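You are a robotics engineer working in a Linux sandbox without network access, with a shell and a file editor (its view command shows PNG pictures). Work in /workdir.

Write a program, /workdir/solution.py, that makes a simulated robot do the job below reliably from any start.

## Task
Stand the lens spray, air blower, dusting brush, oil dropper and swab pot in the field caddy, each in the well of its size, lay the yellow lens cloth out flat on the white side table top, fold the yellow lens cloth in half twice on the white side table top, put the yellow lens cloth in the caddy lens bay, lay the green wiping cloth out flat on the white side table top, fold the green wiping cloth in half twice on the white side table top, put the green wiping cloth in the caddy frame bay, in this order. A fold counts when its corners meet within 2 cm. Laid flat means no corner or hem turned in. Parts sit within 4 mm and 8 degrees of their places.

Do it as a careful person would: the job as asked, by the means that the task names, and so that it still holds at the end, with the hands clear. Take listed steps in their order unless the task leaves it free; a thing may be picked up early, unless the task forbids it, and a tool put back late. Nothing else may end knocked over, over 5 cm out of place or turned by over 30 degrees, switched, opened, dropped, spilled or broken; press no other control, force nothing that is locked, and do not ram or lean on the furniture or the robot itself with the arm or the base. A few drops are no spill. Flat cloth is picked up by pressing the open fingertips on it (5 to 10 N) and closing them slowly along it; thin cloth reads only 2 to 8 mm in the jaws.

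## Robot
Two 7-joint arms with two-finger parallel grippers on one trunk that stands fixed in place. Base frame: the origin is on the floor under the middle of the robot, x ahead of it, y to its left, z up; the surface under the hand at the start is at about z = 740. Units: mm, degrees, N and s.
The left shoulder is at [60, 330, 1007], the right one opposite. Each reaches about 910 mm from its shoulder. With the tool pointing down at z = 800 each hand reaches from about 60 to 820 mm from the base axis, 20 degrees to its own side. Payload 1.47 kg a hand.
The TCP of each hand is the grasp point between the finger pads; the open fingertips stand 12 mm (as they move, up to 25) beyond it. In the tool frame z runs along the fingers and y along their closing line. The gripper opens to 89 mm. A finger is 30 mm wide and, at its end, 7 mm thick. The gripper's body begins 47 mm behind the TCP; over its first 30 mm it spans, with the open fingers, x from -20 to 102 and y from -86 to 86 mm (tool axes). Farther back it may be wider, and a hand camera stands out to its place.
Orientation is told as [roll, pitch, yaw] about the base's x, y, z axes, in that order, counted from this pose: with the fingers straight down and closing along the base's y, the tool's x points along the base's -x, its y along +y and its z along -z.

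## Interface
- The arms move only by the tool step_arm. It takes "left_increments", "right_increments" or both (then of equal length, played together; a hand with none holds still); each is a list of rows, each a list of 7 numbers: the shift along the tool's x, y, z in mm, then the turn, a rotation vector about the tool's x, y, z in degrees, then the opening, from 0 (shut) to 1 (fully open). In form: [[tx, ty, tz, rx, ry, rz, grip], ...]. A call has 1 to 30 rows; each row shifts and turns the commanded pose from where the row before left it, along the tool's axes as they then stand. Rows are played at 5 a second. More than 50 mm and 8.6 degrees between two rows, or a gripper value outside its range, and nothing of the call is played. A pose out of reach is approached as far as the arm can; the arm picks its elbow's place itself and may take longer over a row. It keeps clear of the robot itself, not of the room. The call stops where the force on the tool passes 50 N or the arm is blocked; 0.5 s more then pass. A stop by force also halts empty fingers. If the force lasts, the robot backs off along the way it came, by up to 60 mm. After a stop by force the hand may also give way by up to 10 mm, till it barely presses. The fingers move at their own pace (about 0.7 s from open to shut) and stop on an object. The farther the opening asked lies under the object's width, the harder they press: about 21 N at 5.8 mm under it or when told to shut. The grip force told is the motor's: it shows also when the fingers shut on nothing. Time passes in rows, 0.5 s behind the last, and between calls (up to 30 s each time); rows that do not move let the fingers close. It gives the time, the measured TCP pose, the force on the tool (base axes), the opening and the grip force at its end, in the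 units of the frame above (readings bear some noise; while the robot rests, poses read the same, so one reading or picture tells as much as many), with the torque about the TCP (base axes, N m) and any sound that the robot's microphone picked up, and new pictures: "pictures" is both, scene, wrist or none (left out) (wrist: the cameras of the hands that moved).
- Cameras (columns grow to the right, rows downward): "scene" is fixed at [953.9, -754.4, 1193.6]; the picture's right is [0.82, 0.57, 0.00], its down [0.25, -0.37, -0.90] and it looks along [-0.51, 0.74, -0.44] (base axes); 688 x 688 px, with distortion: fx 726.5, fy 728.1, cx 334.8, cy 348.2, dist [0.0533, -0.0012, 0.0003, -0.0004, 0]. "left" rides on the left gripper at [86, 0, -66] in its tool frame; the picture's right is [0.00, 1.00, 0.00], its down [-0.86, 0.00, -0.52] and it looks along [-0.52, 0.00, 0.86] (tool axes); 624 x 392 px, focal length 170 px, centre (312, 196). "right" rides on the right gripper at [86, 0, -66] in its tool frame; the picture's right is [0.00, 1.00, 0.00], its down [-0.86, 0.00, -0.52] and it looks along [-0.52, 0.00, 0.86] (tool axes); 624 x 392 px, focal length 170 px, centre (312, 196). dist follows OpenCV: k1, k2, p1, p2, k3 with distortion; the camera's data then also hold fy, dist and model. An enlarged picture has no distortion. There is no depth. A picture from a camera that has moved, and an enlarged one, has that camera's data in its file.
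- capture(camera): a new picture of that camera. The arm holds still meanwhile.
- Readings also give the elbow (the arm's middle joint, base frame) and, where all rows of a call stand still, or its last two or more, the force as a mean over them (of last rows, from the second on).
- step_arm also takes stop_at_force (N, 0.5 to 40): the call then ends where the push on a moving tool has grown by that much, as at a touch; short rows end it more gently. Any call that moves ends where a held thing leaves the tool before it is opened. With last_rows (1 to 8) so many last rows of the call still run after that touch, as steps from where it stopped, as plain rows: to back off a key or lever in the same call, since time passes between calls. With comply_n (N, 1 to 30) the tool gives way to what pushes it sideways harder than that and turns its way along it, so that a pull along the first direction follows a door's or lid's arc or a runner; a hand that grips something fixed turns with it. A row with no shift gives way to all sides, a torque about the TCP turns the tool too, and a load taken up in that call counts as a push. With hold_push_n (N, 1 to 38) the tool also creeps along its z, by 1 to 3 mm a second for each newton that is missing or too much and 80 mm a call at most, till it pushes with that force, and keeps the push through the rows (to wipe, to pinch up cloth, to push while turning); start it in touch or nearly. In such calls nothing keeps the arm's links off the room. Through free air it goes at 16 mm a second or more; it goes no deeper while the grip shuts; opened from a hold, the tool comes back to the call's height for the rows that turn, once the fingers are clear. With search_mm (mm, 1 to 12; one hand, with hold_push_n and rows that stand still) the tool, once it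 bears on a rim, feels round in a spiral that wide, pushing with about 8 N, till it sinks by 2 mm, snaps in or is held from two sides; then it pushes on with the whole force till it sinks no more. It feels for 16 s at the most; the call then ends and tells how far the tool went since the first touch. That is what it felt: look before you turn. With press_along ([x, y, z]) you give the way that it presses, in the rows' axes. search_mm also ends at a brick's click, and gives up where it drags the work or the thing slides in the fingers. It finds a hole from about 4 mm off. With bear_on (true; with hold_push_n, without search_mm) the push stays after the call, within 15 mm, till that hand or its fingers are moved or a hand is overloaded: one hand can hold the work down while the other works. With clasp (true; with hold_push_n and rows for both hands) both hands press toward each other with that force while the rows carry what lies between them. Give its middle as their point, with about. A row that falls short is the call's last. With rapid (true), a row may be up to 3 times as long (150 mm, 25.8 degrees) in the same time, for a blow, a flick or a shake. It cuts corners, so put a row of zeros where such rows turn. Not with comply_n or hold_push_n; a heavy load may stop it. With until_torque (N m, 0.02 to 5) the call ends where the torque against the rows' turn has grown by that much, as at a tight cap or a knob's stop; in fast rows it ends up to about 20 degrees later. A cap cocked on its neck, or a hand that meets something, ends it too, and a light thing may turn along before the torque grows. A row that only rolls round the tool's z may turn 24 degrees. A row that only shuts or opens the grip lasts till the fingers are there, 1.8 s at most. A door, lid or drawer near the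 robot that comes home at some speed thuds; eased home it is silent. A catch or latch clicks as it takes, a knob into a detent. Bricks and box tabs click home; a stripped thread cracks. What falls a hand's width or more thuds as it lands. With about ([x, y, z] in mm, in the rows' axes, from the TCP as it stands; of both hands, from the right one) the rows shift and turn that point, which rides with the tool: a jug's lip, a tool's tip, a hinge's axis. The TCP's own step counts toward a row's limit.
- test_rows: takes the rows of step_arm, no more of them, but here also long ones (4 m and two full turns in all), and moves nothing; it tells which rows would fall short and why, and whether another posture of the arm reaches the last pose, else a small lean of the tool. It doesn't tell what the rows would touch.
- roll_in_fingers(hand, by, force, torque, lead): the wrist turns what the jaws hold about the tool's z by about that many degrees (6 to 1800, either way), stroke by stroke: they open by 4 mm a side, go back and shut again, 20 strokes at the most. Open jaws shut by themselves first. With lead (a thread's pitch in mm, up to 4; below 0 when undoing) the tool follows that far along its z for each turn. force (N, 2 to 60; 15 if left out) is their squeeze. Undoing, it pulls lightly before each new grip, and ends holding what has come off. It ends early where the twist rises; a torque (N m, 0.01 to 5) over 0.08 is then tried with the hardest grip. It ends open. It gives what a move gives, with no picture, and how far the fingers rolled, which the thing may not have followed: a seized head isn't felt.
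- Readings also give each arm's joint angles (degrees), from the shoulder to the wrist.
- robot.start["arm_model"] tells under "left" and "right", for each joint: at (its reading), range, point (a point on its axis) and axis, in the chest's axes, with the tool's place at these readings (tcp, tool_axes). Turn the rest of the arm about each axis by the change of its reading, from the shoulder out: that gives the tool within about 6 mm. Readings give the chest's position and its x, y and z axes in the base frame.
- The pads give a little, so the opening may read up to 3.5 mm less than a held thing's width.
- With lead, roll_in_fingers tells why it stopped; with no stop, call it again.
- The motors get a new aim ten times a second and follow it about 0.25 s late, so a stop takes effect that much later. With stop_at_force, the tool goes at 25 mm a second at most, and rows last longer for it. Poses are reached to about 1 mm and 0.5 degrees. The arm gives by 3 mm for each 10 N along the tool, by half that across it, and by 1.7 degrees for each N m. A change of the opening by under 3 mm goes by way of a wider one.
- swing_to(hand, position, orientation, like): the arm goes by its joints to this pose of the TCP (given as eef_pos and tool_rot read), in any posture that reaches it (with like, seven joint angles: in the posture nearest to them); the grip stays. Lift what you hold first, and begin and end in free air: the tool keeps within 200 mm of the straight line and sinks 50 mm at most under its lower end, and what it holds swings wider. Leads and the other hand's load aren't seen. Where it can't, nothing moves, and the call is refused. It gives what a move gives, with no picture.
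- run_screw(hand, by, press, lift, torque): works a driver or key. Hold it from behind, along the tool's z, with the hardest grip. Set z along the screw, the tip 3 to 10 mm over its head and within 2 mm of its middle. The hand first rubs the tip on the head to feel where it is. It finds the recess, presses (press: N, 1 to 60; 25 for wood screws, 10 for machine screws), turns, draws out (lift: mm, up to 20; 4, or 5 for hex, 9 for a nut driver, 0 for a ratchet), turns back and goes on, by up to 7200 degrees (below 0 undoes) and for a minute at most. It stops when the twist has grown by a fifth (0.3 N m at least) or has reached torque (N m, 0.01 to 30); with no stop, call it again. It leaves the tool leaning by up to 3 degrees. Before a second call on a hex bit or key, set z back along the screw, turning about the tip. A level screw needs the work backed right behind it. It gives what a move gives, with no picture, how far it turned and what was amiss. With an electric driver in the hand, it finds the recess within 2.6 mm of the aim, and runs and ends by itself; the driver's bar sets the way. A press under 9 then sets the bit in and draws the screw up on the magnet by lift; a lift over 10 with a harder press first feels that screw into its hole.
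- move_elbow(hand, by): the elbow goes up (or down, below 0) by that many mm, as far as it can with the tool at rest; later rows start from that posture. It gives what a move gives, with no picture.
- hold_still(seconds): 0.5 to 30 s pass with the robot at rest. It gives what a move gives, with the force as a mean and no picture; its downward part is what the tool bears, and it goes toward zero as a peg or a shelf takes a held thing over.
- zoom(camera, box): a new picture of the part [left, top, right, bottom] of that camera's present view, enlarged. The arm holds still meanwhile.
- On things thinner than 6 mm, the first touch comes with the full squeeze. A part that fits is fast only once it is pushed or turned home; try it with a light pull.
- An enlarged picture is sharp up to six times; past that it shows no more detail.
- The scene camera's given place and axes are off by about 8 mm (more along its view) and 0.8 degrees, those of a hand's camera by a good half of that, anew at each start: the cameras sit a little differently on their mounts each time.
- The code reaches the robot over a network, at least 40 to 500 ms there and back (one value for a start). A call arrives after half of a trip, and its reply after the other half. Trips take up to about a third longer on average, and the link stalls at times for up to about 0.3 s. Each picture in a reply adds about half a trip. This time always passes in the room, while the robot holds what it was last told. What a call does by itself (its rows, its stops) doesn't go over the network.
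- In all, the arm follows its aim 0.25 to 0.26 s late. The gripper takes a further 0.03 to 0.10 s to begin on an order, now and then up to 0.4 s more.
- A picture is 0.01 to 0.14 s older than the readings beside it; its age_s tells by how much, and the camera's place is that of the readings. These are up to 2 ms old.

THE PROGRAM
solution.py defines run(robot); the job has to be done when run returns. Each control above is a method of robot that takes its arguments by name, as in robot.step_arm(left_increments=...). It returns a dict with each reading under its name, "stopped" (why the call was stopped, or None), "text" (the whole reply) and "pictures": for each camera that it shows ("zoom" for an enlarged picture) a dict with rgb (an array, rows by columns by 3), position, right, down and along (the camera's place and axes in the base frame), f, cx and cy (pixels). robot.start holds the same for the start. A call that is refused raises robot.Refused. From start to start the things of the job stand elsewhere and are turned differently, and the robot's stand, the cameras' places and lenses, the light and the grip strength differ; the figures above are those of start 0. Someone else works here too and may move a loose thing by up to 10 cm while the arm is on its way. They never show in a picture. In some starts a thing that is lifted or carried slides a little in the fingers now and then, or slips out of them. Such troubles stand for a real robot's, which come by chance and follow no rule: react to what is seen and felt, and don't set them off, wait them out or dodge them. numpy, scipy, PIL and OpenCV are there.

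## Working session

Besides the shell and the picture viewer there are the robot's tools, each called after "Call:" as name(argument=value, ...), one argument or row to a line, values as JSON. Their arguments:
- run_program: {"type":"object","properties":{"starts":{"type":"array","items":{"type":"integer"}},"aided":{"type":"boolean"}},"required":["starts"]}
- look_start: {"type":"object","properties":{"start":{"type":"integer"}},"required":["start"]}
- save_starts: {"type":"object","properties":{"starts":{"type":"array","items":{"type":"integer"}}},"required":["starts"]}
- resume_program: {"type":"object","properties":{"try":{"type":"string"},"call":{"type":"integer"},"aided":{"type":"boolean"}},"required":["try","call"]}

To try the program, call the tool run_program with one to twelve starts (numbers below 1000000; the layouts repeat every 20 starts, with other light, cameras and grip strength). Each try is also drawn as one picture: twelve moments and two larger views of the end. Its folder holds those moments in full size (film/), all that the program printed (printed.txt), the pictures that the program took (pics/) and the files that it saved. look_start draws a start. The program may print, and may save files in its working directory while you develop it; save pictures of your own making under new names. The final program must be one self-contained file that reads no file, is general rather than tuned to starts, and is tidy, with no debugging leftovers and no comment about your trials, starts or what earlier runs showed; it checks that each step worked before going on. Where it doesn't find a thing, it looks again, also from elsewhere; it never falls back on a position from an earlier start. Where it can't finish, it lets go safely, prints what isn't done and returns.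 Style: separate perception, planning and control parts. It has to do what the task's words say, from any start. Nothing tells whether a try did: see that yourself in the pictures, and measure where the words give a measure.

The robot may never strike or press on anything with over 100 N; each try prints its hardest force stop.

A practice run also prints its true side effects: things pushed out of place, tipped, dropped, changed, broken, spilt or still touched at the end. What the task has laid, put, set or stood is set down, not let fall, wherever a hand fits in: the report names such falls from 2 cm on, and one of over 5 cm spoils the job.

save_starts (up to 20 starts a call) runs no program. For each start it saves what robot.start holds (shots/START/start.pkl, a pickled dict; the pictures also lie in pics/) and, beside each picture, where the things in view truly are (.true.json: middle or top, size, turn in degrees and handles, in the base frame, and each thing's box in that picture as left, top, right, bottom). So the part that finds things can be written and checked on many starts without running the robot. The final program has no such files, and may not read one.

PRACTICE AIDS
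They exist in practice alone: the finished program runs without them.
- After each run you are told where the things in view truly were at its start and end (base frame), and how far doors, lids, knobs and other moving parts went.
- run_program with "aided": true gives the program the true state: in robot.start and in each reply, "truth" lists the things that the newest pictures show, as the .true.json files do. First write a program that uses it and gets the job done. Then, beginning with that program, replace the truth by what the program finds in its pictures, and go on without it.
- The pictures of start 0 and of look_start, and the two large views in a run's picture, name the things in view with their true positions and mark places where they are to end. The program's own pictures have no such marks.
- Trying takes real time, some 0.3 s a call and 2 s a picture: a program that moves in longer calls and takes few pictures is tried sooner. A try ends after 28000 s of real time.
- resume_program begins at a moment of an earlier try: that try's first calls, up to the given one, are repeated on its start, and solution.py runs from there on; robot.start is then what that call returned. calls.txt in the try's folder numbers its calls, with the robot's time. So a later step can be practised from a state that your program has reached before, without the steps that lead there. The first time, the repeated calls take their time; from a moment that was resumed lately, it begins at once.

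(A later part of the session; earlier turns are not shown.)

View /workdir/viz/s0.png

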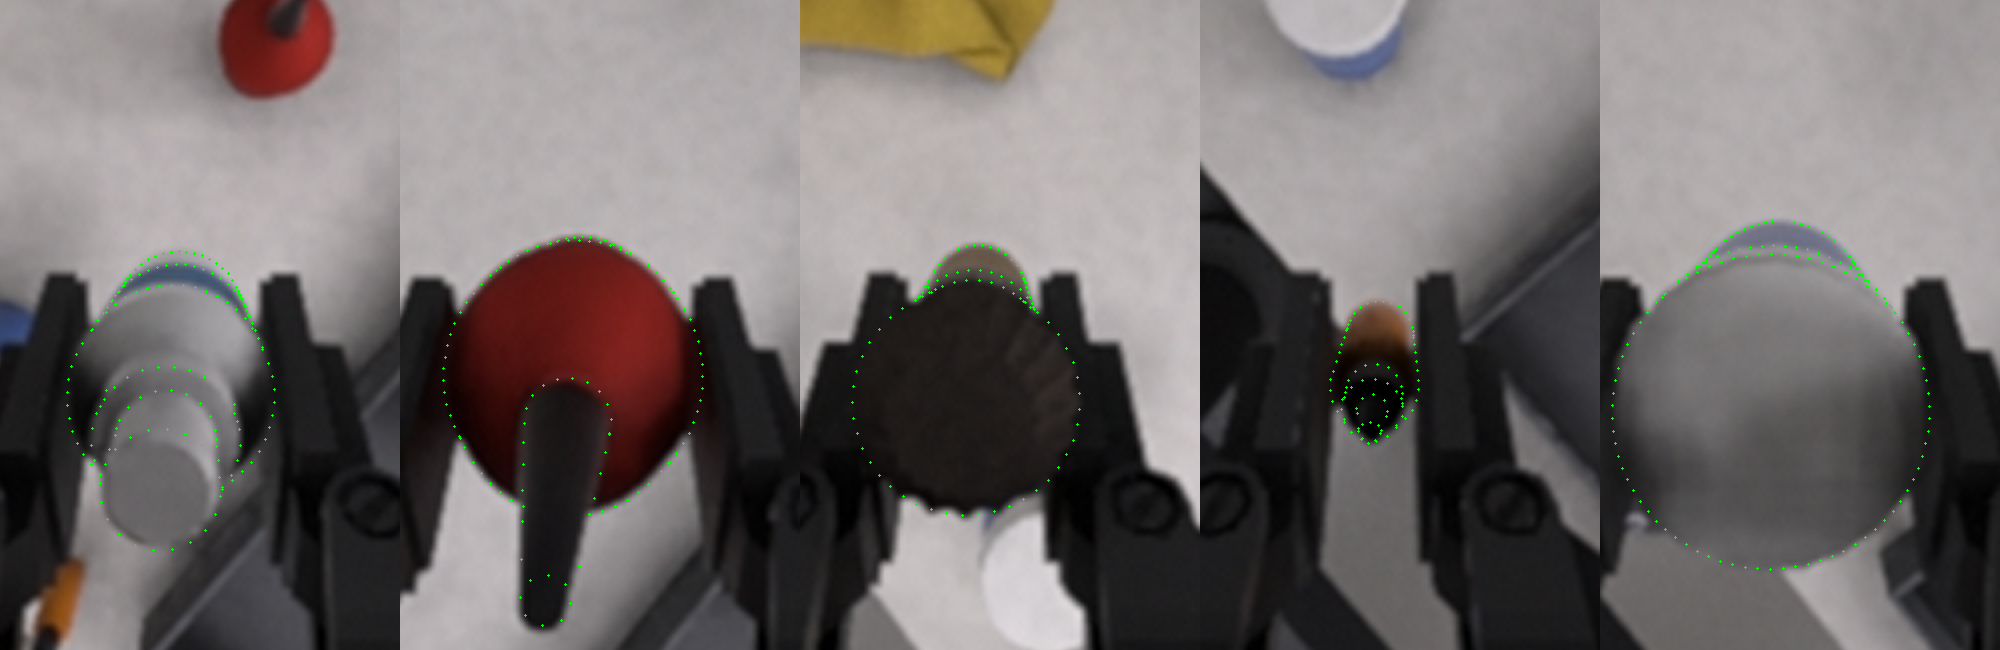

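```bash
cd /workdir && ls -la . src dev && cat src/a_common.py src/b_view.py
```

```text
.:
total 40
drwxr-xr-x  9 agent agent 4096 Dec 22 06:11 .
drwxr-xr-x 22 root  root  4096 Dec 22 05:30 ..
drwxr-xr-x  3 agent agent 4096 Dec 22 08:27 dev
drwxr-xr-x  2 agent agent 4096 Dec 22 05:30 pics
drwxr-xr-x 21 agent agent 4096 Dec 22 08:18 runs
drwxr-xr-x 22 agent agent 4096 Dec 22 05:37 shots
-rw-r--r--  1 agent agent  275 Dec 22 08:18 solution.py
drwxr-xr-x  2 agent agent 4096 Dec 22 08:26 src
drwxr-xr-x  3 agent agent 4096 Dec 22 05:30 start0
drwxr-xr-x  2 agent agent 4096 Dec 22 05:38 viz

dev:
total 104
drwxr-xr-x 3 agent agent  4096 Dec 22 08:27 .
drwxr-xr-x 9 agent agent  4096 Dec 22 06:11 ..
drwxr-xr-x 2 agent agent  4096 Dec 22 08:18 __pycache__
-rw-r--r-- 1 agent agent  2499 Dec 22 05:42 base.py
-rw-r--r-- 1 agent agent  2455 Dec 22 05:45 cal_test.py
-rw-r--r-- 1 agent agent  1406 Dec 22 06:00 cl0.py
-rw-r--r-- 1 agent agent  4682 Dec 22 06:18 cl1.py
-rw-r--r-- 1 agent agent 13719 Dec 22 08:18 cl2.py
-rw-r--r-- 1 agent agent  5064 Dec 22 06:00 ctl.py
-rw-r--r-- 1 agent agent   850 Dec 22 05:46 grip_test.py
-rw-r--r-- 1 agent agent   404 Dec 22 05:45 io_.py
-rw-r--r-- 1 agent agent  1887 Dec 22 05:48 items0.py
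-rw-r--r-- 1 agent agent   176 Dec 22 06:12 lib.py
-rw-r--r-- 1 agent agent   941 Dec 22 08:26 off.py
-rw-r--r-- 1 agent agent  1107 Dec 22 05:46 prof_test.py
-rw-r--r-- 1 agent agent   639 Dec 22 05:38 sheet.py
-rw-r--r-- 1 agent agent   431 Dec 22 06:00 show.py
-rw-r--r-- 1 agent agent  1309 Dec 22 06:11 t_cal.py
-rw-r--r-- 1 agent agent   665 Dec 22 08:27 t_held.py
-rw-r--r-- 1 agent agent  1186 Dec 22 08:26 t_things.py
-rw-r--r-- 1 agent agent  2150 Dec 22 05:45 wells_test.py

src:
total 48
drwxr-xr-x 2 agent agent  4096 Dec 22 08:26 .
drwxr-xr-x 9 agent agent  4096 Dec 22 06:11 ..
-rw-r--r-- 1 agent agent  5546 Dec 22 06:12 a_common.py
-rw-r--r-- 1 agent agent  9951 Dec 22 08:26 b_view.py
-rw-r--r-- 1 agent agent 11755 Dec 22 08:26 c_things.py
-rw-r--r-- 1 agent agent  6946 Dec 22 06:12 f_arms.py
"""Packs the field caddy: five tools into their wells, two cloths laid flat, folded and stowed.

The file has four parts: what is known beforehand, perception, planning and control. The job
itself, which strings them together, comes last. Units are mm, degrees, N and s, in the base frame.
"""
import itertools
from collections import namedtuple

import cv2
import numpy as np
from scipy import ndimage
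from scipy.optimize import least_squares, minimize
from scipy.spatial.transform import Rotation

# ======================================================================================
# Known shapes and small helpers
# ======================================================================================

HANDS = ("left", "right")
SHOULDER = {"left": np.array([60.0, 330.0, 1007.0]), "right": np.array([60.0, -330.0, 1007.0])}
FULL_GAP = 89.0
UP = np.array([0.0, 0.0, 1.0])
TOOL_AT_ZERO = np.diag([-1.0, 1.0, -1.0])

# The hand cameras, in tool axes.
CAMERA_PLACE = np.array([86.0, 0.0, -66.0])
CAMERA_AXES = np.array([[0.0, 1.0, 0.0], [-0.856, 0.0, -0.518], [-0.518, 0.0, 0.856]]).T
CAMERA_FOCAL, PICTURE_SIZE = 170.0, np.array([624.0, 392.0])

TABLE_Z = 740.0
TABLE_SIZE = np.array([570.0, 763.0])

# The caddy, in its own frame: x along it toward the wells, heights over the table.
CADDY_SIZE = np.array([456.0, 182.0])
CADDY_FLOOR, CADDY_RIM, CADDY_WALL = 4.0, 30.0, 34.0
BAY_SIZE = np.array([162.0, 176.0])

# profile: (height, radius) from the foot up; paint: (up to this height, colour);
# well: its middle in the caddy; hold: height of the TCP and how far it stays behind the axis.
Tool = namedtuple("Tool", "name profile paint well well_radius hold width")
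TOOLS = (
    Tool("lens spray", ((0, 16), (67, 16), (75, 9.5), (85, 9.5), (85.1, 6.5), (99, 6.5)),
         ((28, "white"), (58, "sky"), (99, "white")), (128.0, 0.0), 17.0, (62.0, 8.0), 32.0),
    Tool("air blower", ((0, 19), (28, 19), (44, 22), (56, 22), (70, 17), (78, 6), (118, 2)),
         ((78, "red"), (118, "dark")), (192.0, 43.0), 20.0, (62.0, 8.0), 44.0),
    Tool("dusting brush", ((0, 12), (58, 12), (82, 14.5), (88, 10), (90, 4)),
         ((46, "tan"), (58, "white"), (90, "dark")), (128.0, 60.0), 13.0, (59.0, 14.0), 24.0),
    Tool("oil dropper", ((0, 8), (42, 8), (45, 5), (54, 5), (54.1, 2.5), (64, 1.6)),
         ((45, "orange"), (64, "dark")), (128.0, -60.0), 9.0, (58.0, 3.0), 16.0),
    Tool("swab pot", ((0, 24), (68, 24), (68.1, 25), (80, 25)),
         ((68, "blue"), (80, "white")), (192.0, -43.0), 25.0, (75.0, 5.0), 50.0),
)

Cloth = namedtuple("Cloth", "name colour bay")
CLOTHS = (Cloth("yellow lens cloth", "yellow", (-144.0, 0.0)),
          Cloth("green wiping cloth", "green", (21.0, 0.0)))

# A hand's pose: the TCP, the bearing of its camera side, and the fingers' lean toward that side.
Pose = namedtuple("Pose", "pos heading tilt")


class Trouble(Exception):
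    """A step cannot be finished."""


def pose_at(xy, z, heading, tilt=0.0):
    return Pose(np.array([xy[0], xy[1], z], float), float(heading), float(tilt))


def raised(pose, z):
    return pose_at(pose.pos, z, pose.heading, pose.tilt)


def wrap(angle):
    return (angle + 180.0) % 360.0 - 180.0


def toward(angle):
    return np.array([np.cos(np.radians(angle)), np.sin(np.radians(angle))])


def bearing(vector):
    return float(np.degrees(np.arctan2(vector[1], vector[0])))


def turned(angle):
    """The matrix of a turn in the table's plane."""
    c, s = toward(angle)
    return np.array([[c, -s], [s, c]])


def length(vector):
    return np.linalg.norm(vector, axis=-1)


def unit(vector):
    return vector / np.maximum(length(vector), 1e-9)[..., None]


def at_height(xy, z):
    xy = np.asarray(xy, float)[..., :2]
    return np.concatenate([xy, np.full(xy.shape[:-1] + (1,), float(z))], axis=-1)


def tool_axes(heading, tilt):
    spin = Rotation.from_euler("ZY", [heading, -tilt], degrees=True).as_matrix()
    return spin @ np.diag([1.0, -1.0, -1.0])


def read_pose(reply, hand):
    """The measured TCP and tool axes of a hand."""
    spin = Rotation.from_euler("xyz", reply[hand + "_tool_rot"], degrees=True).as_matrix()
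    return np.array(reply[hand + "_eef_pos"], float), spin @ TOOL_AT_ZERO


def fingertip(gap):
    """How far the fingertips stand beyond the TCP at this opening."""
    return float(np.sqrt(55.0 ** 2 - (gap / 2 - 9.0) ** 2) - 30.0)


def gripper_boxes(gap):
    """The gripper as boxes (low corner, high corner) in tool axes; the first four are fingers."""
    half, tip = gap / 2, fingertip(gap)
    boxes = []
    for x, y0, y1, z0, z1 in ((15, half, half + 7, tip - 10, tip),
                              (16, half, half + 14, tip - 42, tip - 10),
                              (16, half - 3, half + 34, tip - 72, tip - 40),
                              (8, 0, half + 42, -100, tip - 60)):
        boxes += [((-x, y0, z0), (x, y1, z1)), ((-x, -y1, z0), (x, -y0, z1))]
    boxes += [((-22, -54, -80), (22, 54, -47)), ((-38, -54, -150), (38, 54, -80)),
              ((-60, -22, -122), (-30, 22, -78)), ((70, -16, -100), (108, 16, -62)),
              ((-45, -45, -260), (45, 45, -150))]
    return np.array(boxes, float)


class Frame:
    """A place and turn in the table's plane."""

    def __init__(self, origin, angle):
        self.origin, self.angle = np.array(origin, float), float(angle)

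    def to_base(self, local):
        return self.origin + np.asarray(local, float) @ turned(self.angle).T

    def to_local(self, xy):
        return (np.asarray(xy, float)[..., :2] - self.origin) @ turned(self.angle)


# ======================================================================================
# Perception: pictures and cameras
# ======================================================================================

# log(red / green) and log(blue / green) of each paint, in white light
CHROMA = {"red": (1.30, -0.10), "orange": (0.52, -1.45), "yellow": (0.17, -1.20),
          "tan": (0.14, -0.24), "blue": (-0.63, 0.64), "sky": (-0.78, 0.37),
          "green": (-0.78, -0.35), "white": (0.0, 0.0)}


class View:
    """A hand camera's picture. `mounts` maps each hand to its camera's error in place and turn."""

    def __init__(self, picture, hand, reply, mounts):
        self.rgb = np.ascontiguousarray(picture["rgb"])
        self.hand, self.mounts = hand, mounts
        self.focal = float(picture["f"])
        self.middle = np.array([picture["cx"], picture["cy"]], float) - 0.5
        u, _, v = np.linalg.svd(np.stack([picture[k] for k in ("right", "down", "along")], 1))
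        self.told_axes, self.told_place = u @ v, np.array(picture["position"], float)
        self.grippers = [(*read_pose(reply, h), reply[h + "_finger_gap"]) for h in HANDS]
        self._paints = self._free = None
        self._contrasts = {}

    @property
    def place(self):
        return self.told_place + self.told_axes @ self.mounts[self.hand][:3]

    @property
    def axes(self):
        turn = Rotation.from_rotvec(self.mounts[self.hand][3:], degrees=True)
        return self.told_axes @ turn.as_matrix()

    def project(self, points):
        seen = (np.asarray(points, float) - self.place) @ self.axes
        return seen[..., :2] / np.maximum(seen[..., 2:], 1e-3) * self.focal + self.middle

    def rays(self, pixels):
        return at_height((np.asarray(pixels, float) - self.middle) / self.focal, 1.0) @ self.axes.T

    def on_plane(self, pixels, z):
        rays = self.rays(pixels)
        return self.place + rays * ((z - self.place[2]) / rays[..., 2:])

    def sample(self, image, points, outside=0.0):
        """The values of an image of this view at the points of an array (rows, columns, 3)."""
        pixels = np.clip(self.project(points), -1e4, 1e4).astype(np.float32)
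        return cv2.remap(image, pixels[..., 0], pixels[..., 1], cv2.INTER_LINEAR,
                         borderValue=(outside,) * 3)

    @property
    def grey(self):
        return cv2.cvtColor(self.rgb, cv2.COLOR_RGB2GRAY).astype(np.float32)

    @property
    def free(self):
        """1 where no gripper hides the room, else 0."""
        if self._free is None:
            free = np.ones(self.rgb.shape[:2], np.uint8)
            for tcp, axes, gap in self.grippers:
                for low, high in gripper_boxes(gap):
                    corners = np.array(list(itertools.product(*zip(low - 1, high + 1))))
                    corners = corners @ axes.T + tcp
                    if ((corners - self.place) @ self.axes[:, 2]).min() > 5:
                        hull = cv2.convexHull(np.round(self.project(corners)).astype(np.int32))
                        cv2.fillConvexPoly(free, hull, 0)
            self._free = free.astype(np.float32)
        return self._free

    def contrast(self, blur):
        """The products xx, xy and yy of the colour gradient, at a blur given in pixels."""
        blur = round(max(blur, 0.7), 1)
        if blur not in self._contrasts:
            smooth = cv2.GaussianBlur(self.rgb.astype(np.float32), (0, 0), blur) * (blur / 100)
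            down, right = np.gradient(smooth, axis=(0, 1))
            self._contrasts[blur] = np.dstack([(a * b).sum(axis=2) for a, b in
                                               ((right, right), (right, down), (down, down))])
        return self._contrasts[blur]

    def edge_support(self, points, tangents, blur):
        """How clearly (0 to 1) each row of points lies on edges that run along their tangents."""
        pixels = self.project(points)
        x, y = np.moveaxis(unit(self.project(points + tangents) - pixels), -1, 0)
        scale = self.focal / max((points.mean(axis=(0, 1)) - self.place) @ self.axes[:, 2], 20.0)
        xx, xy, yy = np.moveaxis(self.sample(self.contrast(blur * scale), points), -1, 0)
        step = np.sqrt(np.maximum((xx - yy) * (y * y - x * x) - 4 * xy * x * y, 0.0))
        seen = self.sample(self.free, points)
        return (seen * step / (step + 0.12)).sum(axis=1) / np.maximum(seen.sum(axis=1),
                                                                      0.4 * points.shape[1])

    def paint(self, colour):
        """1 where the picture shows this colour, else 0."""
        if self._paints is None:
            self._paints = classify_colours(self.rgb)
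        return (self._paints == (*CHROMA, "dark").index(colour)).astype(np.float32)


def classify_colours(rgb):
    """The index in CHROMA of each pixel's colour, or one past its end for dark grey."""
    smooth = cv2.GaussianBlur(rgb.astype(np.float32), (0, 0), 0.7) + 4.0
    chroma = np.log(smooth[..., (0, 2)] / smooth[..., 1:2])
    light = smooth.max(axis=2)
    neutral = (length(chroma) < 0.25) & (light > 70)
    if neutral.sum() < 200:
        neutral = length(chroma) <= np.percentile(length(chroma), 5)
    chroma -= np.median(chroma[neutral], axis=0)
    strength = length(chroma)
    paints = np.array(list(CHROMA.values()))
    names = list(CHROMA)
    hues = unit(chroma) @ unit(paints[:-1]).T
    hues[..., names.index("tan")] = -1.0
    labels = hues.argmax(axis=2)
    labels[(strength < 0.45 * length(paints)[labels]) | (hues.max(axis=2) < 0.9)] = names.index("white")
    tan = (unit(chroma) @ unit(paints[names.index("tan")]) > 0.9) & (strength > 0.15) & (strength < 0.55)
    labels[tan] = names.index("tan")
    labels[(light < 0.45 * np.percentile(light[neutral], 75)) & (strength < 0.4)] = len(names)
    return labels


def plane_grid(low, high, step, z):
    """Points on a level plane, as an array indexed by x and y."""
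    xs, ys = (np.arange(a, b, step) for a, b in zip(low, high))
    return at_height(np.stack(np.meshgrid(xs, ys, indexing="ij"), axis=-1), z)


def level_features(view):
    """SIFT features of a view as seen straight down: their pixels in the view and descriptors."""
    depth = view.place[2] - TABLE_Z
    grid = plane_grid(view.place[:2] - 1.5 * depth, view.place[:2] + 1.5 * depth,
                      depth / 200.0, TABLE_Z)
    valid = cv2.erode((view.sample(view.free, grid) > 0.99).astype(np.uint8), np.ones((9, 9)))
    image = view.sample(view.grey, grid).astype(np.uint8)
    sift = cv2.SIFT_create(700, contrastThreshold=0.02, enable_precise_upscale=True)
    points, descriptors = sift.detectAndCompute(image, valid)
    if len(points) < 2:
        return np.zeros((0, 2)), np.zeros((0, 128), np.float32)
    cells = np.array([point.pt[::-1] for point in points])
    return view.project(at_height(grid[0, 0, :2] + cells * depth / 200.0, TABLE_Z)), descriptors


def calibrate_mounts(views):
    """How each hand camera really sits on its mount, from the same features seen in many poses."""
    features = [level_features(view) for view in views]
    pairs, first, second = [], [], []
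    for i, j in itertools.combinations(range(len(views)), 2):
        if min(len(features[i][0]), len(features[j][0])) < 2:
            continue
        if length(views[i].told_place - views[j].told_place) < 30:
            continue
        for best, next_best in cv2.BFMatcher().knnMatch(features[i][1], features[j][1], k=2):
            if best.distance < 0.75 * next_best.distance:
                pairs.append((i, j))
                first.append((features[i][0][best.queryIdx] - views[i].middle) / views[i].focal)
                second.append((features[j][0][best.trainIdx] - views[j].middle) / views[j].focal)
    if len(pairs) < 100:
        raise Trouble("the hand cameras show too few features to be calibrated")
    pairs, first, second = np.array(pairs), at_height(first, 1.0), at_height(second, 1.0)
    told_axes = np.array([view.told_axes for view in views])
    told_places = np.array([view.told_place for view in views])
    owner = np.array([HANDS.index(view.hand) for view in views])
    spread = np.tile([5.0, 5.0, 5.0, 0.5, 0.5, 0.5], 2)

    def misses(errors, use):
        """How far, in pixels, the two rays of each match are from meeting."""
        errors = errors.reshape(2, 6)[owner]
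        axes = told_axes @ Rotation.from_rotvec(errors[:, 3:], degrees=True).as_matrix()
        places = told_places + np.einsum("nij,nj->ni", told_axes, errors[:, :3])
        i, j = pairs[use].T
        a = np.einsum("nij,nj->ni", axes[i], first[use])
        b = np.einsum("nij,nj->ni", axes[j], second[use])
        across_a, across_b = np.cross(places[j] - places[i], b), np.cross(places[j] - places[i], a)
        slope = np.hstack([np.einsum("nij,ni->nj", axes[i], across_a)[:, :2],
                           np.einsum("nij,ni->nj", axes[j], across_b)[:, :2]])
        return views[0].focal * (a * across_a).sum(axis=1) / length(slope)

    errors = np.zeros(12)
    for gate, scale in ((10.0, 2.0), (2.5, 0.6), (1.0, 0.3)):
        use = abs(misses(errors, slice(None))) < gate
        errors = least_squares(lambda e: np.r_[misses(e, use), 0.1 * e / spread], errors,
                               loss="cauchy", f_scale=scale).x
    return dict(zip(HANDS, errors.reshape(2, 6)))


def framing_box(tcp, axes, points):
    """The part of a hand camera's picture that shows these points."""
    seen = ((np.asarray(points, float) - tcp) @ axes - CAMERA_PLACE) @ CAMERA_AXES
    pixels = seen[:, :2] / np.maximum(seen[:, 2:], 10.0) * CAMERA_FOCAL + PICTURE_SIZE / 2
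    low, high = np.clip([pixels.min(axis=0), pixels.max(axis=0)], 0, PICTURE_SIZE)
    half = np.clip(((high - low + 16) / PICTURE_SIZE).max(), 1 / 5, 0.95) * PICTURE_SIZE / 2
    middle = np.clip((low + high) / 2, half, PICTURE_SIZE - half)
    return [int(round(value)) for value in np.r_[middle - half, middle + half]]
```

```bash
cd /workdir && cat src/c_things.py src/f_arms.py
```

```text
# ======================================================================================
# Perception: table, caddy and tools
# ======================================================================================

ROOM_LOW, ROOM_HIGH = np.array([60.0, -600.0]), np.array([1100.0, 700.0])

# Where a tool is: the middle of its foot and the direction from there to its top.
Stance = namedtuple("Stance", "foot axis")


def standing(xy, z=TABLE_Z):
    return Stance(at_height(xy, z), UP)


def best_on_grid(score, start, spans, count):
    """The best of count values for each parameter within start +- spans, and its score."""
    steps = [np.linspace(-span, span, count if span else 1) for span in spans]
    trials = start + np.stack(np.meshgrid(*steps, indexing="ij"), axis=-1).reshape(-1, len(spans))
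    scores = np.concatenate([score(trials[i:i + 500]) for i in range(0, len(trials), 500)])
    return trials[scores.argmax()], float(scores.max())


def circle(radius, spacing):
    """Points round the origin and their tangents."""
    radial = toward(np.linspace(0, 360, max(int(2 * np.pi * radius / spacing), 8), False)).T
    return radius * radial, radial @ turned(90).T


def rectangle(size, spacing):
    """Points on a rectangle round the origin and their tangents."""
    corners = np.array([[1, 1], [-1, 1], [-1, -1], [1, -1]]) * np.asarray(size) / 2
    sides = [np.linspace(a, b, int(length(b - a) / spacing) + 1, False)
             for a, b in zip(corners, np.roll(corners, -1, axis=0))]
    return np.vstack(sides), np.vstack([[unit(side[1] - side[0])] * len(side) for side in sides])


def shifted(image, offset):
    """The image whose value at each cell is that found so many cells farther on."""
    return ndimage.shift(image, -np.round(offset), order=0)


def find_table(views):
    """The table top: the rectangle of its size that is brighter inside than outside."""
    step = 4.0
    grid = plane_grid(ROOM_LOW - [0, 0], ROOM_HIGH, step, TABLE_Z)
    slopes, weights = 0.0, 1e-3
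    for view in views:
        seen = cv2.erode(view.sample(view.free, grid), np.ones((5, 5)))
        light = cv2.GaussianBlur(np.log(view.sample(view.grey, grid) + 20), (0, 0), 0.8)
        slopes = slopes + np.tanh(np.array(np.gradient(light)) / 0.04) * seen
        weights = weights + seen
    slopes = (slopes / weights).astype(np.float32)
    best = (-np.inf, None)
    for angle in np.arange(-90.0, 90.0):
        kernels = np.zeros((2, 245, 245), np.float32)
        points, tangents = (part @ turned(angle).T for part in rectangle(TABLE_SIZE, step))
        rows, columns = np.round(points / step).astype(int).T + 122
        kernels[:, rows, columns] = turned(90) @ tangents.T / len(points)
        scores = sum(cv2.filter2D(slope, -1, kernel, borderType=cv2.BORDER_CONSTANT)
                     for slope, kernel in zip(slopes, kernels))
        if scores.max() > best[0]:
            best = scores.max(), Frame(grid.reshape(-1, 3)[scores.argmax(), :2], angle)
    return best[1] if best[0] > 0.25 else None


def find_caddy(views):
    """The caddy, roughly, by the five bright rims of its empty wells."""
    step = 2.0
    grid = plane_grid(ROOM_LOW, ROOM_HIGH, step, TABLE_Z + CADDY_RIM)
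    light, weights = 0.0, 1e-12
    for view in views:
        weight = (view.sample(view.free, grid) > 0.99) * (length(grid - view.place) / 300) ** -6.0
        light = light + weight * np.log(view.sample(view.grey, grid) + 20)
        weights = weights + weight
    light = (light / weights).astype(np.float32)
    radius = length(plane_grid((-40, -40), (41, 41), step, 0.0))
    rims = []
    for tool in TOOLS:
        rings = [np.exp(-((radius - tool.well_radius - 1.5 - off) / 1.5) ** 2) for off in (0, -4, 4)]
        on, inside, outside = (cv2.filter2D(light, -1, ring / ring.sum()) for ring in rings)
        rims.append(cv2.dilate(on - np.maximum(inside, outside), np.ones((3, 3))))
    middle = np.mean([tool.well for tool in TOOLS], axis=0)
    best = (-np.inf, None)
    for angle in np.arange(-180.0, 180.0, 3.0):
        scores = sum(np.minimum(shifted(rim, turned(angle) @ (tool.well - middle) / step), 0.3)
                     for tool, rim in zip(TOOLS, rims)) / len(TOOLS)
        if scores.max() > best[0]:
            place = grid.reshape(-1, 3)[scores.argmax(), :2]
            best = scores.max(), Frame(place - turned(angle) @ middle, angle)
    return best[1] if best[0] > 0.1 else None


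def fit_caddy(views, caddy, reach):
    """The caddy's exact place, within reach of where it is believed to be, and the fit's quality."""
    middle = np.mean([tool.well for tool in TOOLS], axis=0)
    rims = [(points + tool.well, tangents) for tool in TOOLS for wall in (0.0, 3.0)
            for points, tangents in [circle(tool.well_radius + wall, 5.0)]]
    walls = rectangle(CADDY_SIZE, 12.0)
    points = np.vstack([at_height(part - middle, TABLE_Z + CADDY_RIM) for part, _ in rims]
                       + [at_height(walls[0] - middle, TABLE_Z + CADDY_WALL)])
    tangents = at_height(np.vstack([part for _, part in rims] + [walls[1]]), 0.0)

    def score(trials, blur):
        turns = Rotation.from_euler("z", trials[:, 2:], degrees=True).as_matrix().transpose(0, 2, 1)
        placed = points @ turns + at_height(trials, 0.0)[:, None]
        return np.mean([view.edge_support(placed, tangents @ turns, blur) for view in views], axis=0)

    found = np.r_[caddy.to_base(middle), caddy.angle]
    while True:
        found, quality = best_on_grid(lambda trials: score(trials, reach / 8), found,
                                      (reach, reach, reach / 2), 9)
        if reach < 0.6:
            return Frame(found[:2] - turned(found[2]) @ middle, found[2]), quality
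        reach /= 3


def tool_radius(tool, heights):
    return np.interp(heights, *np.transpose(tool.profile), left=0.0, right=0.0)


def tool_height(tool):
    return float(tool.profile[-1][0])


def tool_edges(tool, stance, eye):
    """Points on the edges that a tool shows to an eye, and their tangents."""
    rise = (eye - stance.foot) @ stance.axis
    front = eye - stance.foot - rise * stance.axis + 1e-6 * np.roll(stance.axis, 1)
    axes, away = np.stack([unit(front), np.cross(stance.axis, unit(front)), stance.axis]), length(front)
    outline = np.array([(0, 0), *tool.profile, (tool_height(tool), 0)], float)
    up, out = unit(np.diff(outline, axis=0)).T
    points, tangents = [], []

    def facing(face, cosines):
        """Above 0 where a band of the surface faces the eye."""
        height, radius = outline[face]
        return up[face] * (away * cosines - radius) - out[face] * (rise - height)

    for face in range(1, len(up)):
        height, radius = outline[face]
        ring, along = circle(radius, 2.0)
        sharp = up[face - 1] * up[face] + out[face - 1] * out[face] < 0.6
        keep = sharp | (facing(face - 1, ring[:, 0] / radius) * facing(face, ring[:, 0] / radius) < 0)
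        points.append(at_height(ring, height)[keep])
        tangents.append(at_height(along, 0.0)[keep])
        cosine = -facing(face, 0.0) / max(up[face] * away, 1e-9)
        if abs(cosine) < 1:
            heights = np.arange(height + 1, outline[face + 1, 0], 2.0 / max(away / abs(rise), 0.3))
            for side in (1, -1):
                radial = np.array([cosine, side * np.sqrt(1 - cosine ** 2)])
                points.append(np.c_[np.outer(tool_radius(tool, heights), radial), heights])
                tangents.append(np.tile(np.r_[out[face] * radial, up[face]], (len(heights), 1)))
    for height, _ in tool.paint[:-1]:
        ring, along = circle(tool_radius(tool, height), 2.0)
        points.append(at_height(ring, height))
        tangents.append(at_height(along, 0.0))
    points, tangents = np.vstack(points), np.vstack(tangents)
    sight = points[:, None] + unit([away, 0, rise] - points)[:, None] * np.arange(1, 120, 2)[:, None]
    visible = (length(sight[..., :2]) > tool_radius(tool, sight[..., 2]) - 0.2).all(axis=1)
    return stance.foot + points[visible] @ axes, tangents[visible] @ axes


def paint_match(views, tool, feet, axis=UP):
    """How well (0 to 1) the views show the tool's colours, for an array (rows, columns, 3) of feet."""
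    shares, low = [], 0.0
    for high, colour in tool.paint:
        if colour != "white":
            found, weights = 0.0, 1e-3
            for view in views:
                paint = view.paint(colour)
                for height in np.linspace(low, high, 5)[1:-1]:
                    middles = feet + height * axis
                    sight = unit(view.place - middles)
                    front = sight - (sight @ axis)[..., None] * axis
                    points = middles + 0.8 * tool_radius(tool, height) * unit(front)
                    weight = view.sample(view.free, points) * np.minimum(length(front), 0.5) ** 2
                    found, weights = found + weight * view.sample(paint, points), weights + weight
            shares.append(found / weights)
        low = high
    return shares[0] * (0.5 + 0.5 * shares[-1]) if len(shares) > 1 else shares[0]


def fit_standing(views, tool, stance, reach):
    """Where exactly an upright tool stands, within reach of that stance, and the fit's quality."""
    while True:
        edges = [tool_edges(tool, stance, view.place) for view in views]

        def score(shifts):
            return np.mean([view.edge_support(points + at_height(shifts, 0.0)[:, None], tangents,
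                                              reach / 8)
                            for view, (points, tangents) in zip(views, edges)], axis=0)

        shift, quality = best_on_grid(score, np.zeros(2), (reach, reach), 13)
        stance = Stance(stance.foot + at_height(shift, 0.0), stance.axis)
        if reach < 1.0:
            return stance, quality
        reach /= 4


def find_standing(views, tool, table):
    """Where a tool stands upright on the table, or None."""
    feet = at_height(table.to_base(plane_grid(-TABLE_SIZE / 2, TABLE_SIZE / 2, 4.0, 0.0)[..., :2]),
                     TABLE_Z)
    match = cv2.GaussianBlur(paint_match(views, tool, feet), (0, 0), tool.width / 16)
    fits = []
    while match.max() > 0.15 and len(fits) < 4:
        foot = feet.reshape(-1, 3)[match.argmax()]
        match[length(feet - foot) < 24] = 0.0
        stance, quality = fit_standing(views, tool, standing(foot), 14.0)
        fits.append((quality * paint_match(views, tool, stance.foot[None, None]).item(), stance))
    quality, stance = max(fits, key=lambda fit: fit[0], default=(0.0, None))
    return stance if quality > 0.12 else None


def fit_held(view, tool, stance, ahead, pivot):
    """How a tool sits in the jaws, where it can slide ahead or down and swivel about the pivot."""
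    across = np.cross(UP, ahead)

    def moves(trials):
        turns = Rotation.from_rotvec(trials[:, 2:] * across, degrees=True).as_matrix()
        return turns.transpose(0, 2, 1), pivot + trials[:, :1] * ahead + trials[:, 1:2] * UP

    start = stance
    found, spans = np.zeros(3), np.array([5.0, 14.0, 7.0])
    for blur in (0.8, 0.4, 0.2):
        points, tangents = tool_edges(tool, stance, view.place)
        turn, place = (part[0] for part in moves(found[None]))
        points, tangents = (points - place) @ turn.T, tangents @ turn.T

        def score(trials):
            turns, places = moves(trials)
            return (view.edge_support(points @ turns + places[:, None], tangents @ turns, blur)
                    - 0.02 * length(trials / [3.0, 5.0, 2.0]))

        found, quality = best_on_grid(score, found, spans, 13)
        turn, place = (part[0] for part in moves(found[None]))
        stance, spans = Stance((start.foot - pivot) @ turn + place, start.axis @ turn), spans / 4
    return stance, quality
# ======================================================================================
# Control: the arms
# ======================================================================================

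ROW_SHIFT, ROW_TURN, ROWS_A_CALL = 48.0, 8.3, 30


class Arms:
    """Moves the hands from Pose to Pose and takes their cameras' pictures."""

    def __init__(self, robot):
        self.robot, self.reply = robot, robot.start
        self.mounts = {hand: np.zeros(6) for hand in HANDS}
        self.gap = {hand: FULL_GAP for hand in HANDS}
        self.aim, self.pose = {}, {}
        for hand in HANDS:
            self._take_reading(hand)

    def _take_reading(self, hand):
        """Goes on from where the hand is measured to be. The wrist joint tells the heading's lap."""
        pos, axes = self.aim[hand] = read_pose(self.reply, hand)
        wrist = self.reply[hand + "_joint angles"][6] * (1 if hand == "left" else -1)
        about = bearing(pos - SHOULDER[hand]) + wrist
        heading = about + wrap(bearing(axes[:, 1]) + 90.0 - about)
        self.pose[hand] = Pose(pos, heading, float(np.degrees(np.arctan2(axes[2, 0], -axes[2, 2]))))

    def _follow_reading(self, hand):
        """Keeps the believed command near the readings, so that small misses don't add up."""
        (pos, axes), (read_pos, read_axes) = self.aim[hand], read_pose(self.reply, hand)
        turn = Rotation.from_matrix(axes.T @ read_axes).as_rotvec()
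        if length(read_pos - pos) > 8.0 or length(turn) > np.radians(3.0):
            self._take_reading(hand)
        else:
            self.aim[hand] = (pos + 0.25 * (read_pos - pos),
                              axes @ Rotation.from_rotvec(0.25 * turn).as_matrix())

    def position(self, hand):
        return np.array(self.reply[hand + "_eef_pos"], float)

    def force(self, hand):
        return np.array(self.reply[hand + "_force"], float)

    def opening(self, hand):
        return float(self.reply[hand + "_finger_gap"])

    def play(self, tracks, **options):
        """Plays a list of (Pose, gap) for each hand, together. Gives the reason of a stop, if any."""
        count = max(len(track) for track in tracks.values())
        for first in range(0, count, ROWS_A_CALL):
            rows = {}
            for hand, track in tracks.items():
                pos, axes = self.aim[hand]
                rows[hand + "_increments"] = []
                for index in range(first, min(count, first + ROWS_A_CALL)):
                    pose, gap = track[min(index, len(track) - 1)]
                    shift = axes.T @ (pose.pos - pos)
                    turn = Rotation.from_matrix(axes.T @ tool_axes(pose.heading, pose.tilt))
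                    turn = turn.as_rotvec(degrees=True)
                    shift *= min(1.0, ROW_SHIFT / max(length(shift), 1e-9))
                    turn *= min(1.0, ROW_TURN / max(length(turn), 1e-9))
                    rows[hand + "_increments"].append(np.r_[shift, turn, gap / FULL_GAP].tolist())
                    pos = pos + axes @ shift
                    axes = axes @ Rotation.from_rotvec(turn, degrees=True).as_matrix()
                self.aim[hand], self.pose[hand], self.gap[hand] = (pos, axes), pose, gap
            self.reply = self.robot.step_arm(**rows, **options)
            for hand in tracks:
                if self.reply["stopped"] or "hold_push_n" in options:
                    self._take_reading(hand)
                else:
                    self._follow_reading(hand)
            if self.reply["stopped"]:
                return self.reply["stopped"]
        return None

    def follow(self, routes, gap=None, step=44.0, eased=False, rest=0, **options):
        """Takes each hand through its list of poses, in step with the other one."""
        keys = np.array([[np.r_[pose.pos, pose.heading, pose.tilt] for pose in (self.pose[hand], *route)]
                         for hand, route in routes.items()])
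        legs = np.diff(keys, axis=1)
        effort = np.maximum(length(legs[..., :3]) / step, length(legs[..., 3:]) / 7.8).max(axis=0)
        if eased:
            marks = np.r_[0.0, np.cumsum(effort + 1e-6)]
            count = int(np.ceil(marks[-1] * np.pi / 2))
            times = marks[-1] * (1 - np.cos(np.pi * np.arange(1, count + 1) / count)) / 2
        else:
            marks = np.r_[0.0, np.cumsum(np.maximum(np.ceil(effort), 1))]
            times = np.arange(1, marks[-1] + 1)
        times = np.r_[times, [marks[-1]] * rest]
        tracks = {}
        for hand, key in zip(routes, keys):
            states = np.array([np.interp(times, marks, column) for column in key.T]).T
            opening = self.gap[hand] if gap is None else gap
            tracks[hand] = [(Pose(state[:3], state[3], state[4]), opening) for state in states]
        return self.play(tracks, **options)

    def go(self, hand, *poses, **options):
        return self.follow({hand: poses}, **options)

    def set_gaps(self, hands, gap, rows=1, **options):
        """Opens or shuts the fingers evenly over so many rows."""
        return self.play({hand: [(self.pose[hand], float(value))
                                 for value in np.linspace(self.gap[hand], gap, rows + 1)[1:]]
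                          for hand in hands}, **options)

    def settle(self, hand, pose, within=0.4):
        """Works off the level miss that the joints' friction leaves."""
        for _ in range(4):
            pos, axes = read_pose(self.reply, hand)
            if length((pos - pose.pos)[:2]) < within:
                return
            self.aim[hand] = pose.pos + 0.7 * (pos - pose.pos), self.aim[hand][1]
            self.play({hand: [(pose, self.gap[hand])] * 2})

    def swing(self, hand, pose):
        """Goes to a pose by the joints, into the posture with the elbow straight up."""
        side, base = (-1 if hand == "left" else 1), bearing(pose.pos - SHOULDER[hand])
        spin = Rotation.from_matrix(tool_axes(pose.heading, pose.tilt) @ TOOL_AT_ZERO)
        self.reply = self.robot.swing_to(
            hand=hand, position=pose.pos.tolist(),
            orientation=spin.as_euler("xyz", degrees=True).tolist(),
            like=[side * base, 0.0, 0.0, 105.0, 0.0, 75.0, side * (base - pose.heading)])
        self._take_reading(hand)

    def views(self):
        """The hand pictures that came with the last reply."""
        return [View(picture, hand, self.reply, self.mounts)
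                for hand, picture in self.reply["pictures"].items() if hand in HANDS]

    def look(self, hand, points=None):
        """A new picture of a hand's camera, enlarged to frame the points if any are given."""
        if points is None:
            picture = self.robot.capture(camera=hand)["pictures"][hand]
        else:
            box = framing_box(*read_pose(self.reply, hand), points)
            picture = self.robot.zoom(camera=hand, box=box)["pictures"]["zoom"]
        return View(picture, hand, self.reply, self.mounts)
```

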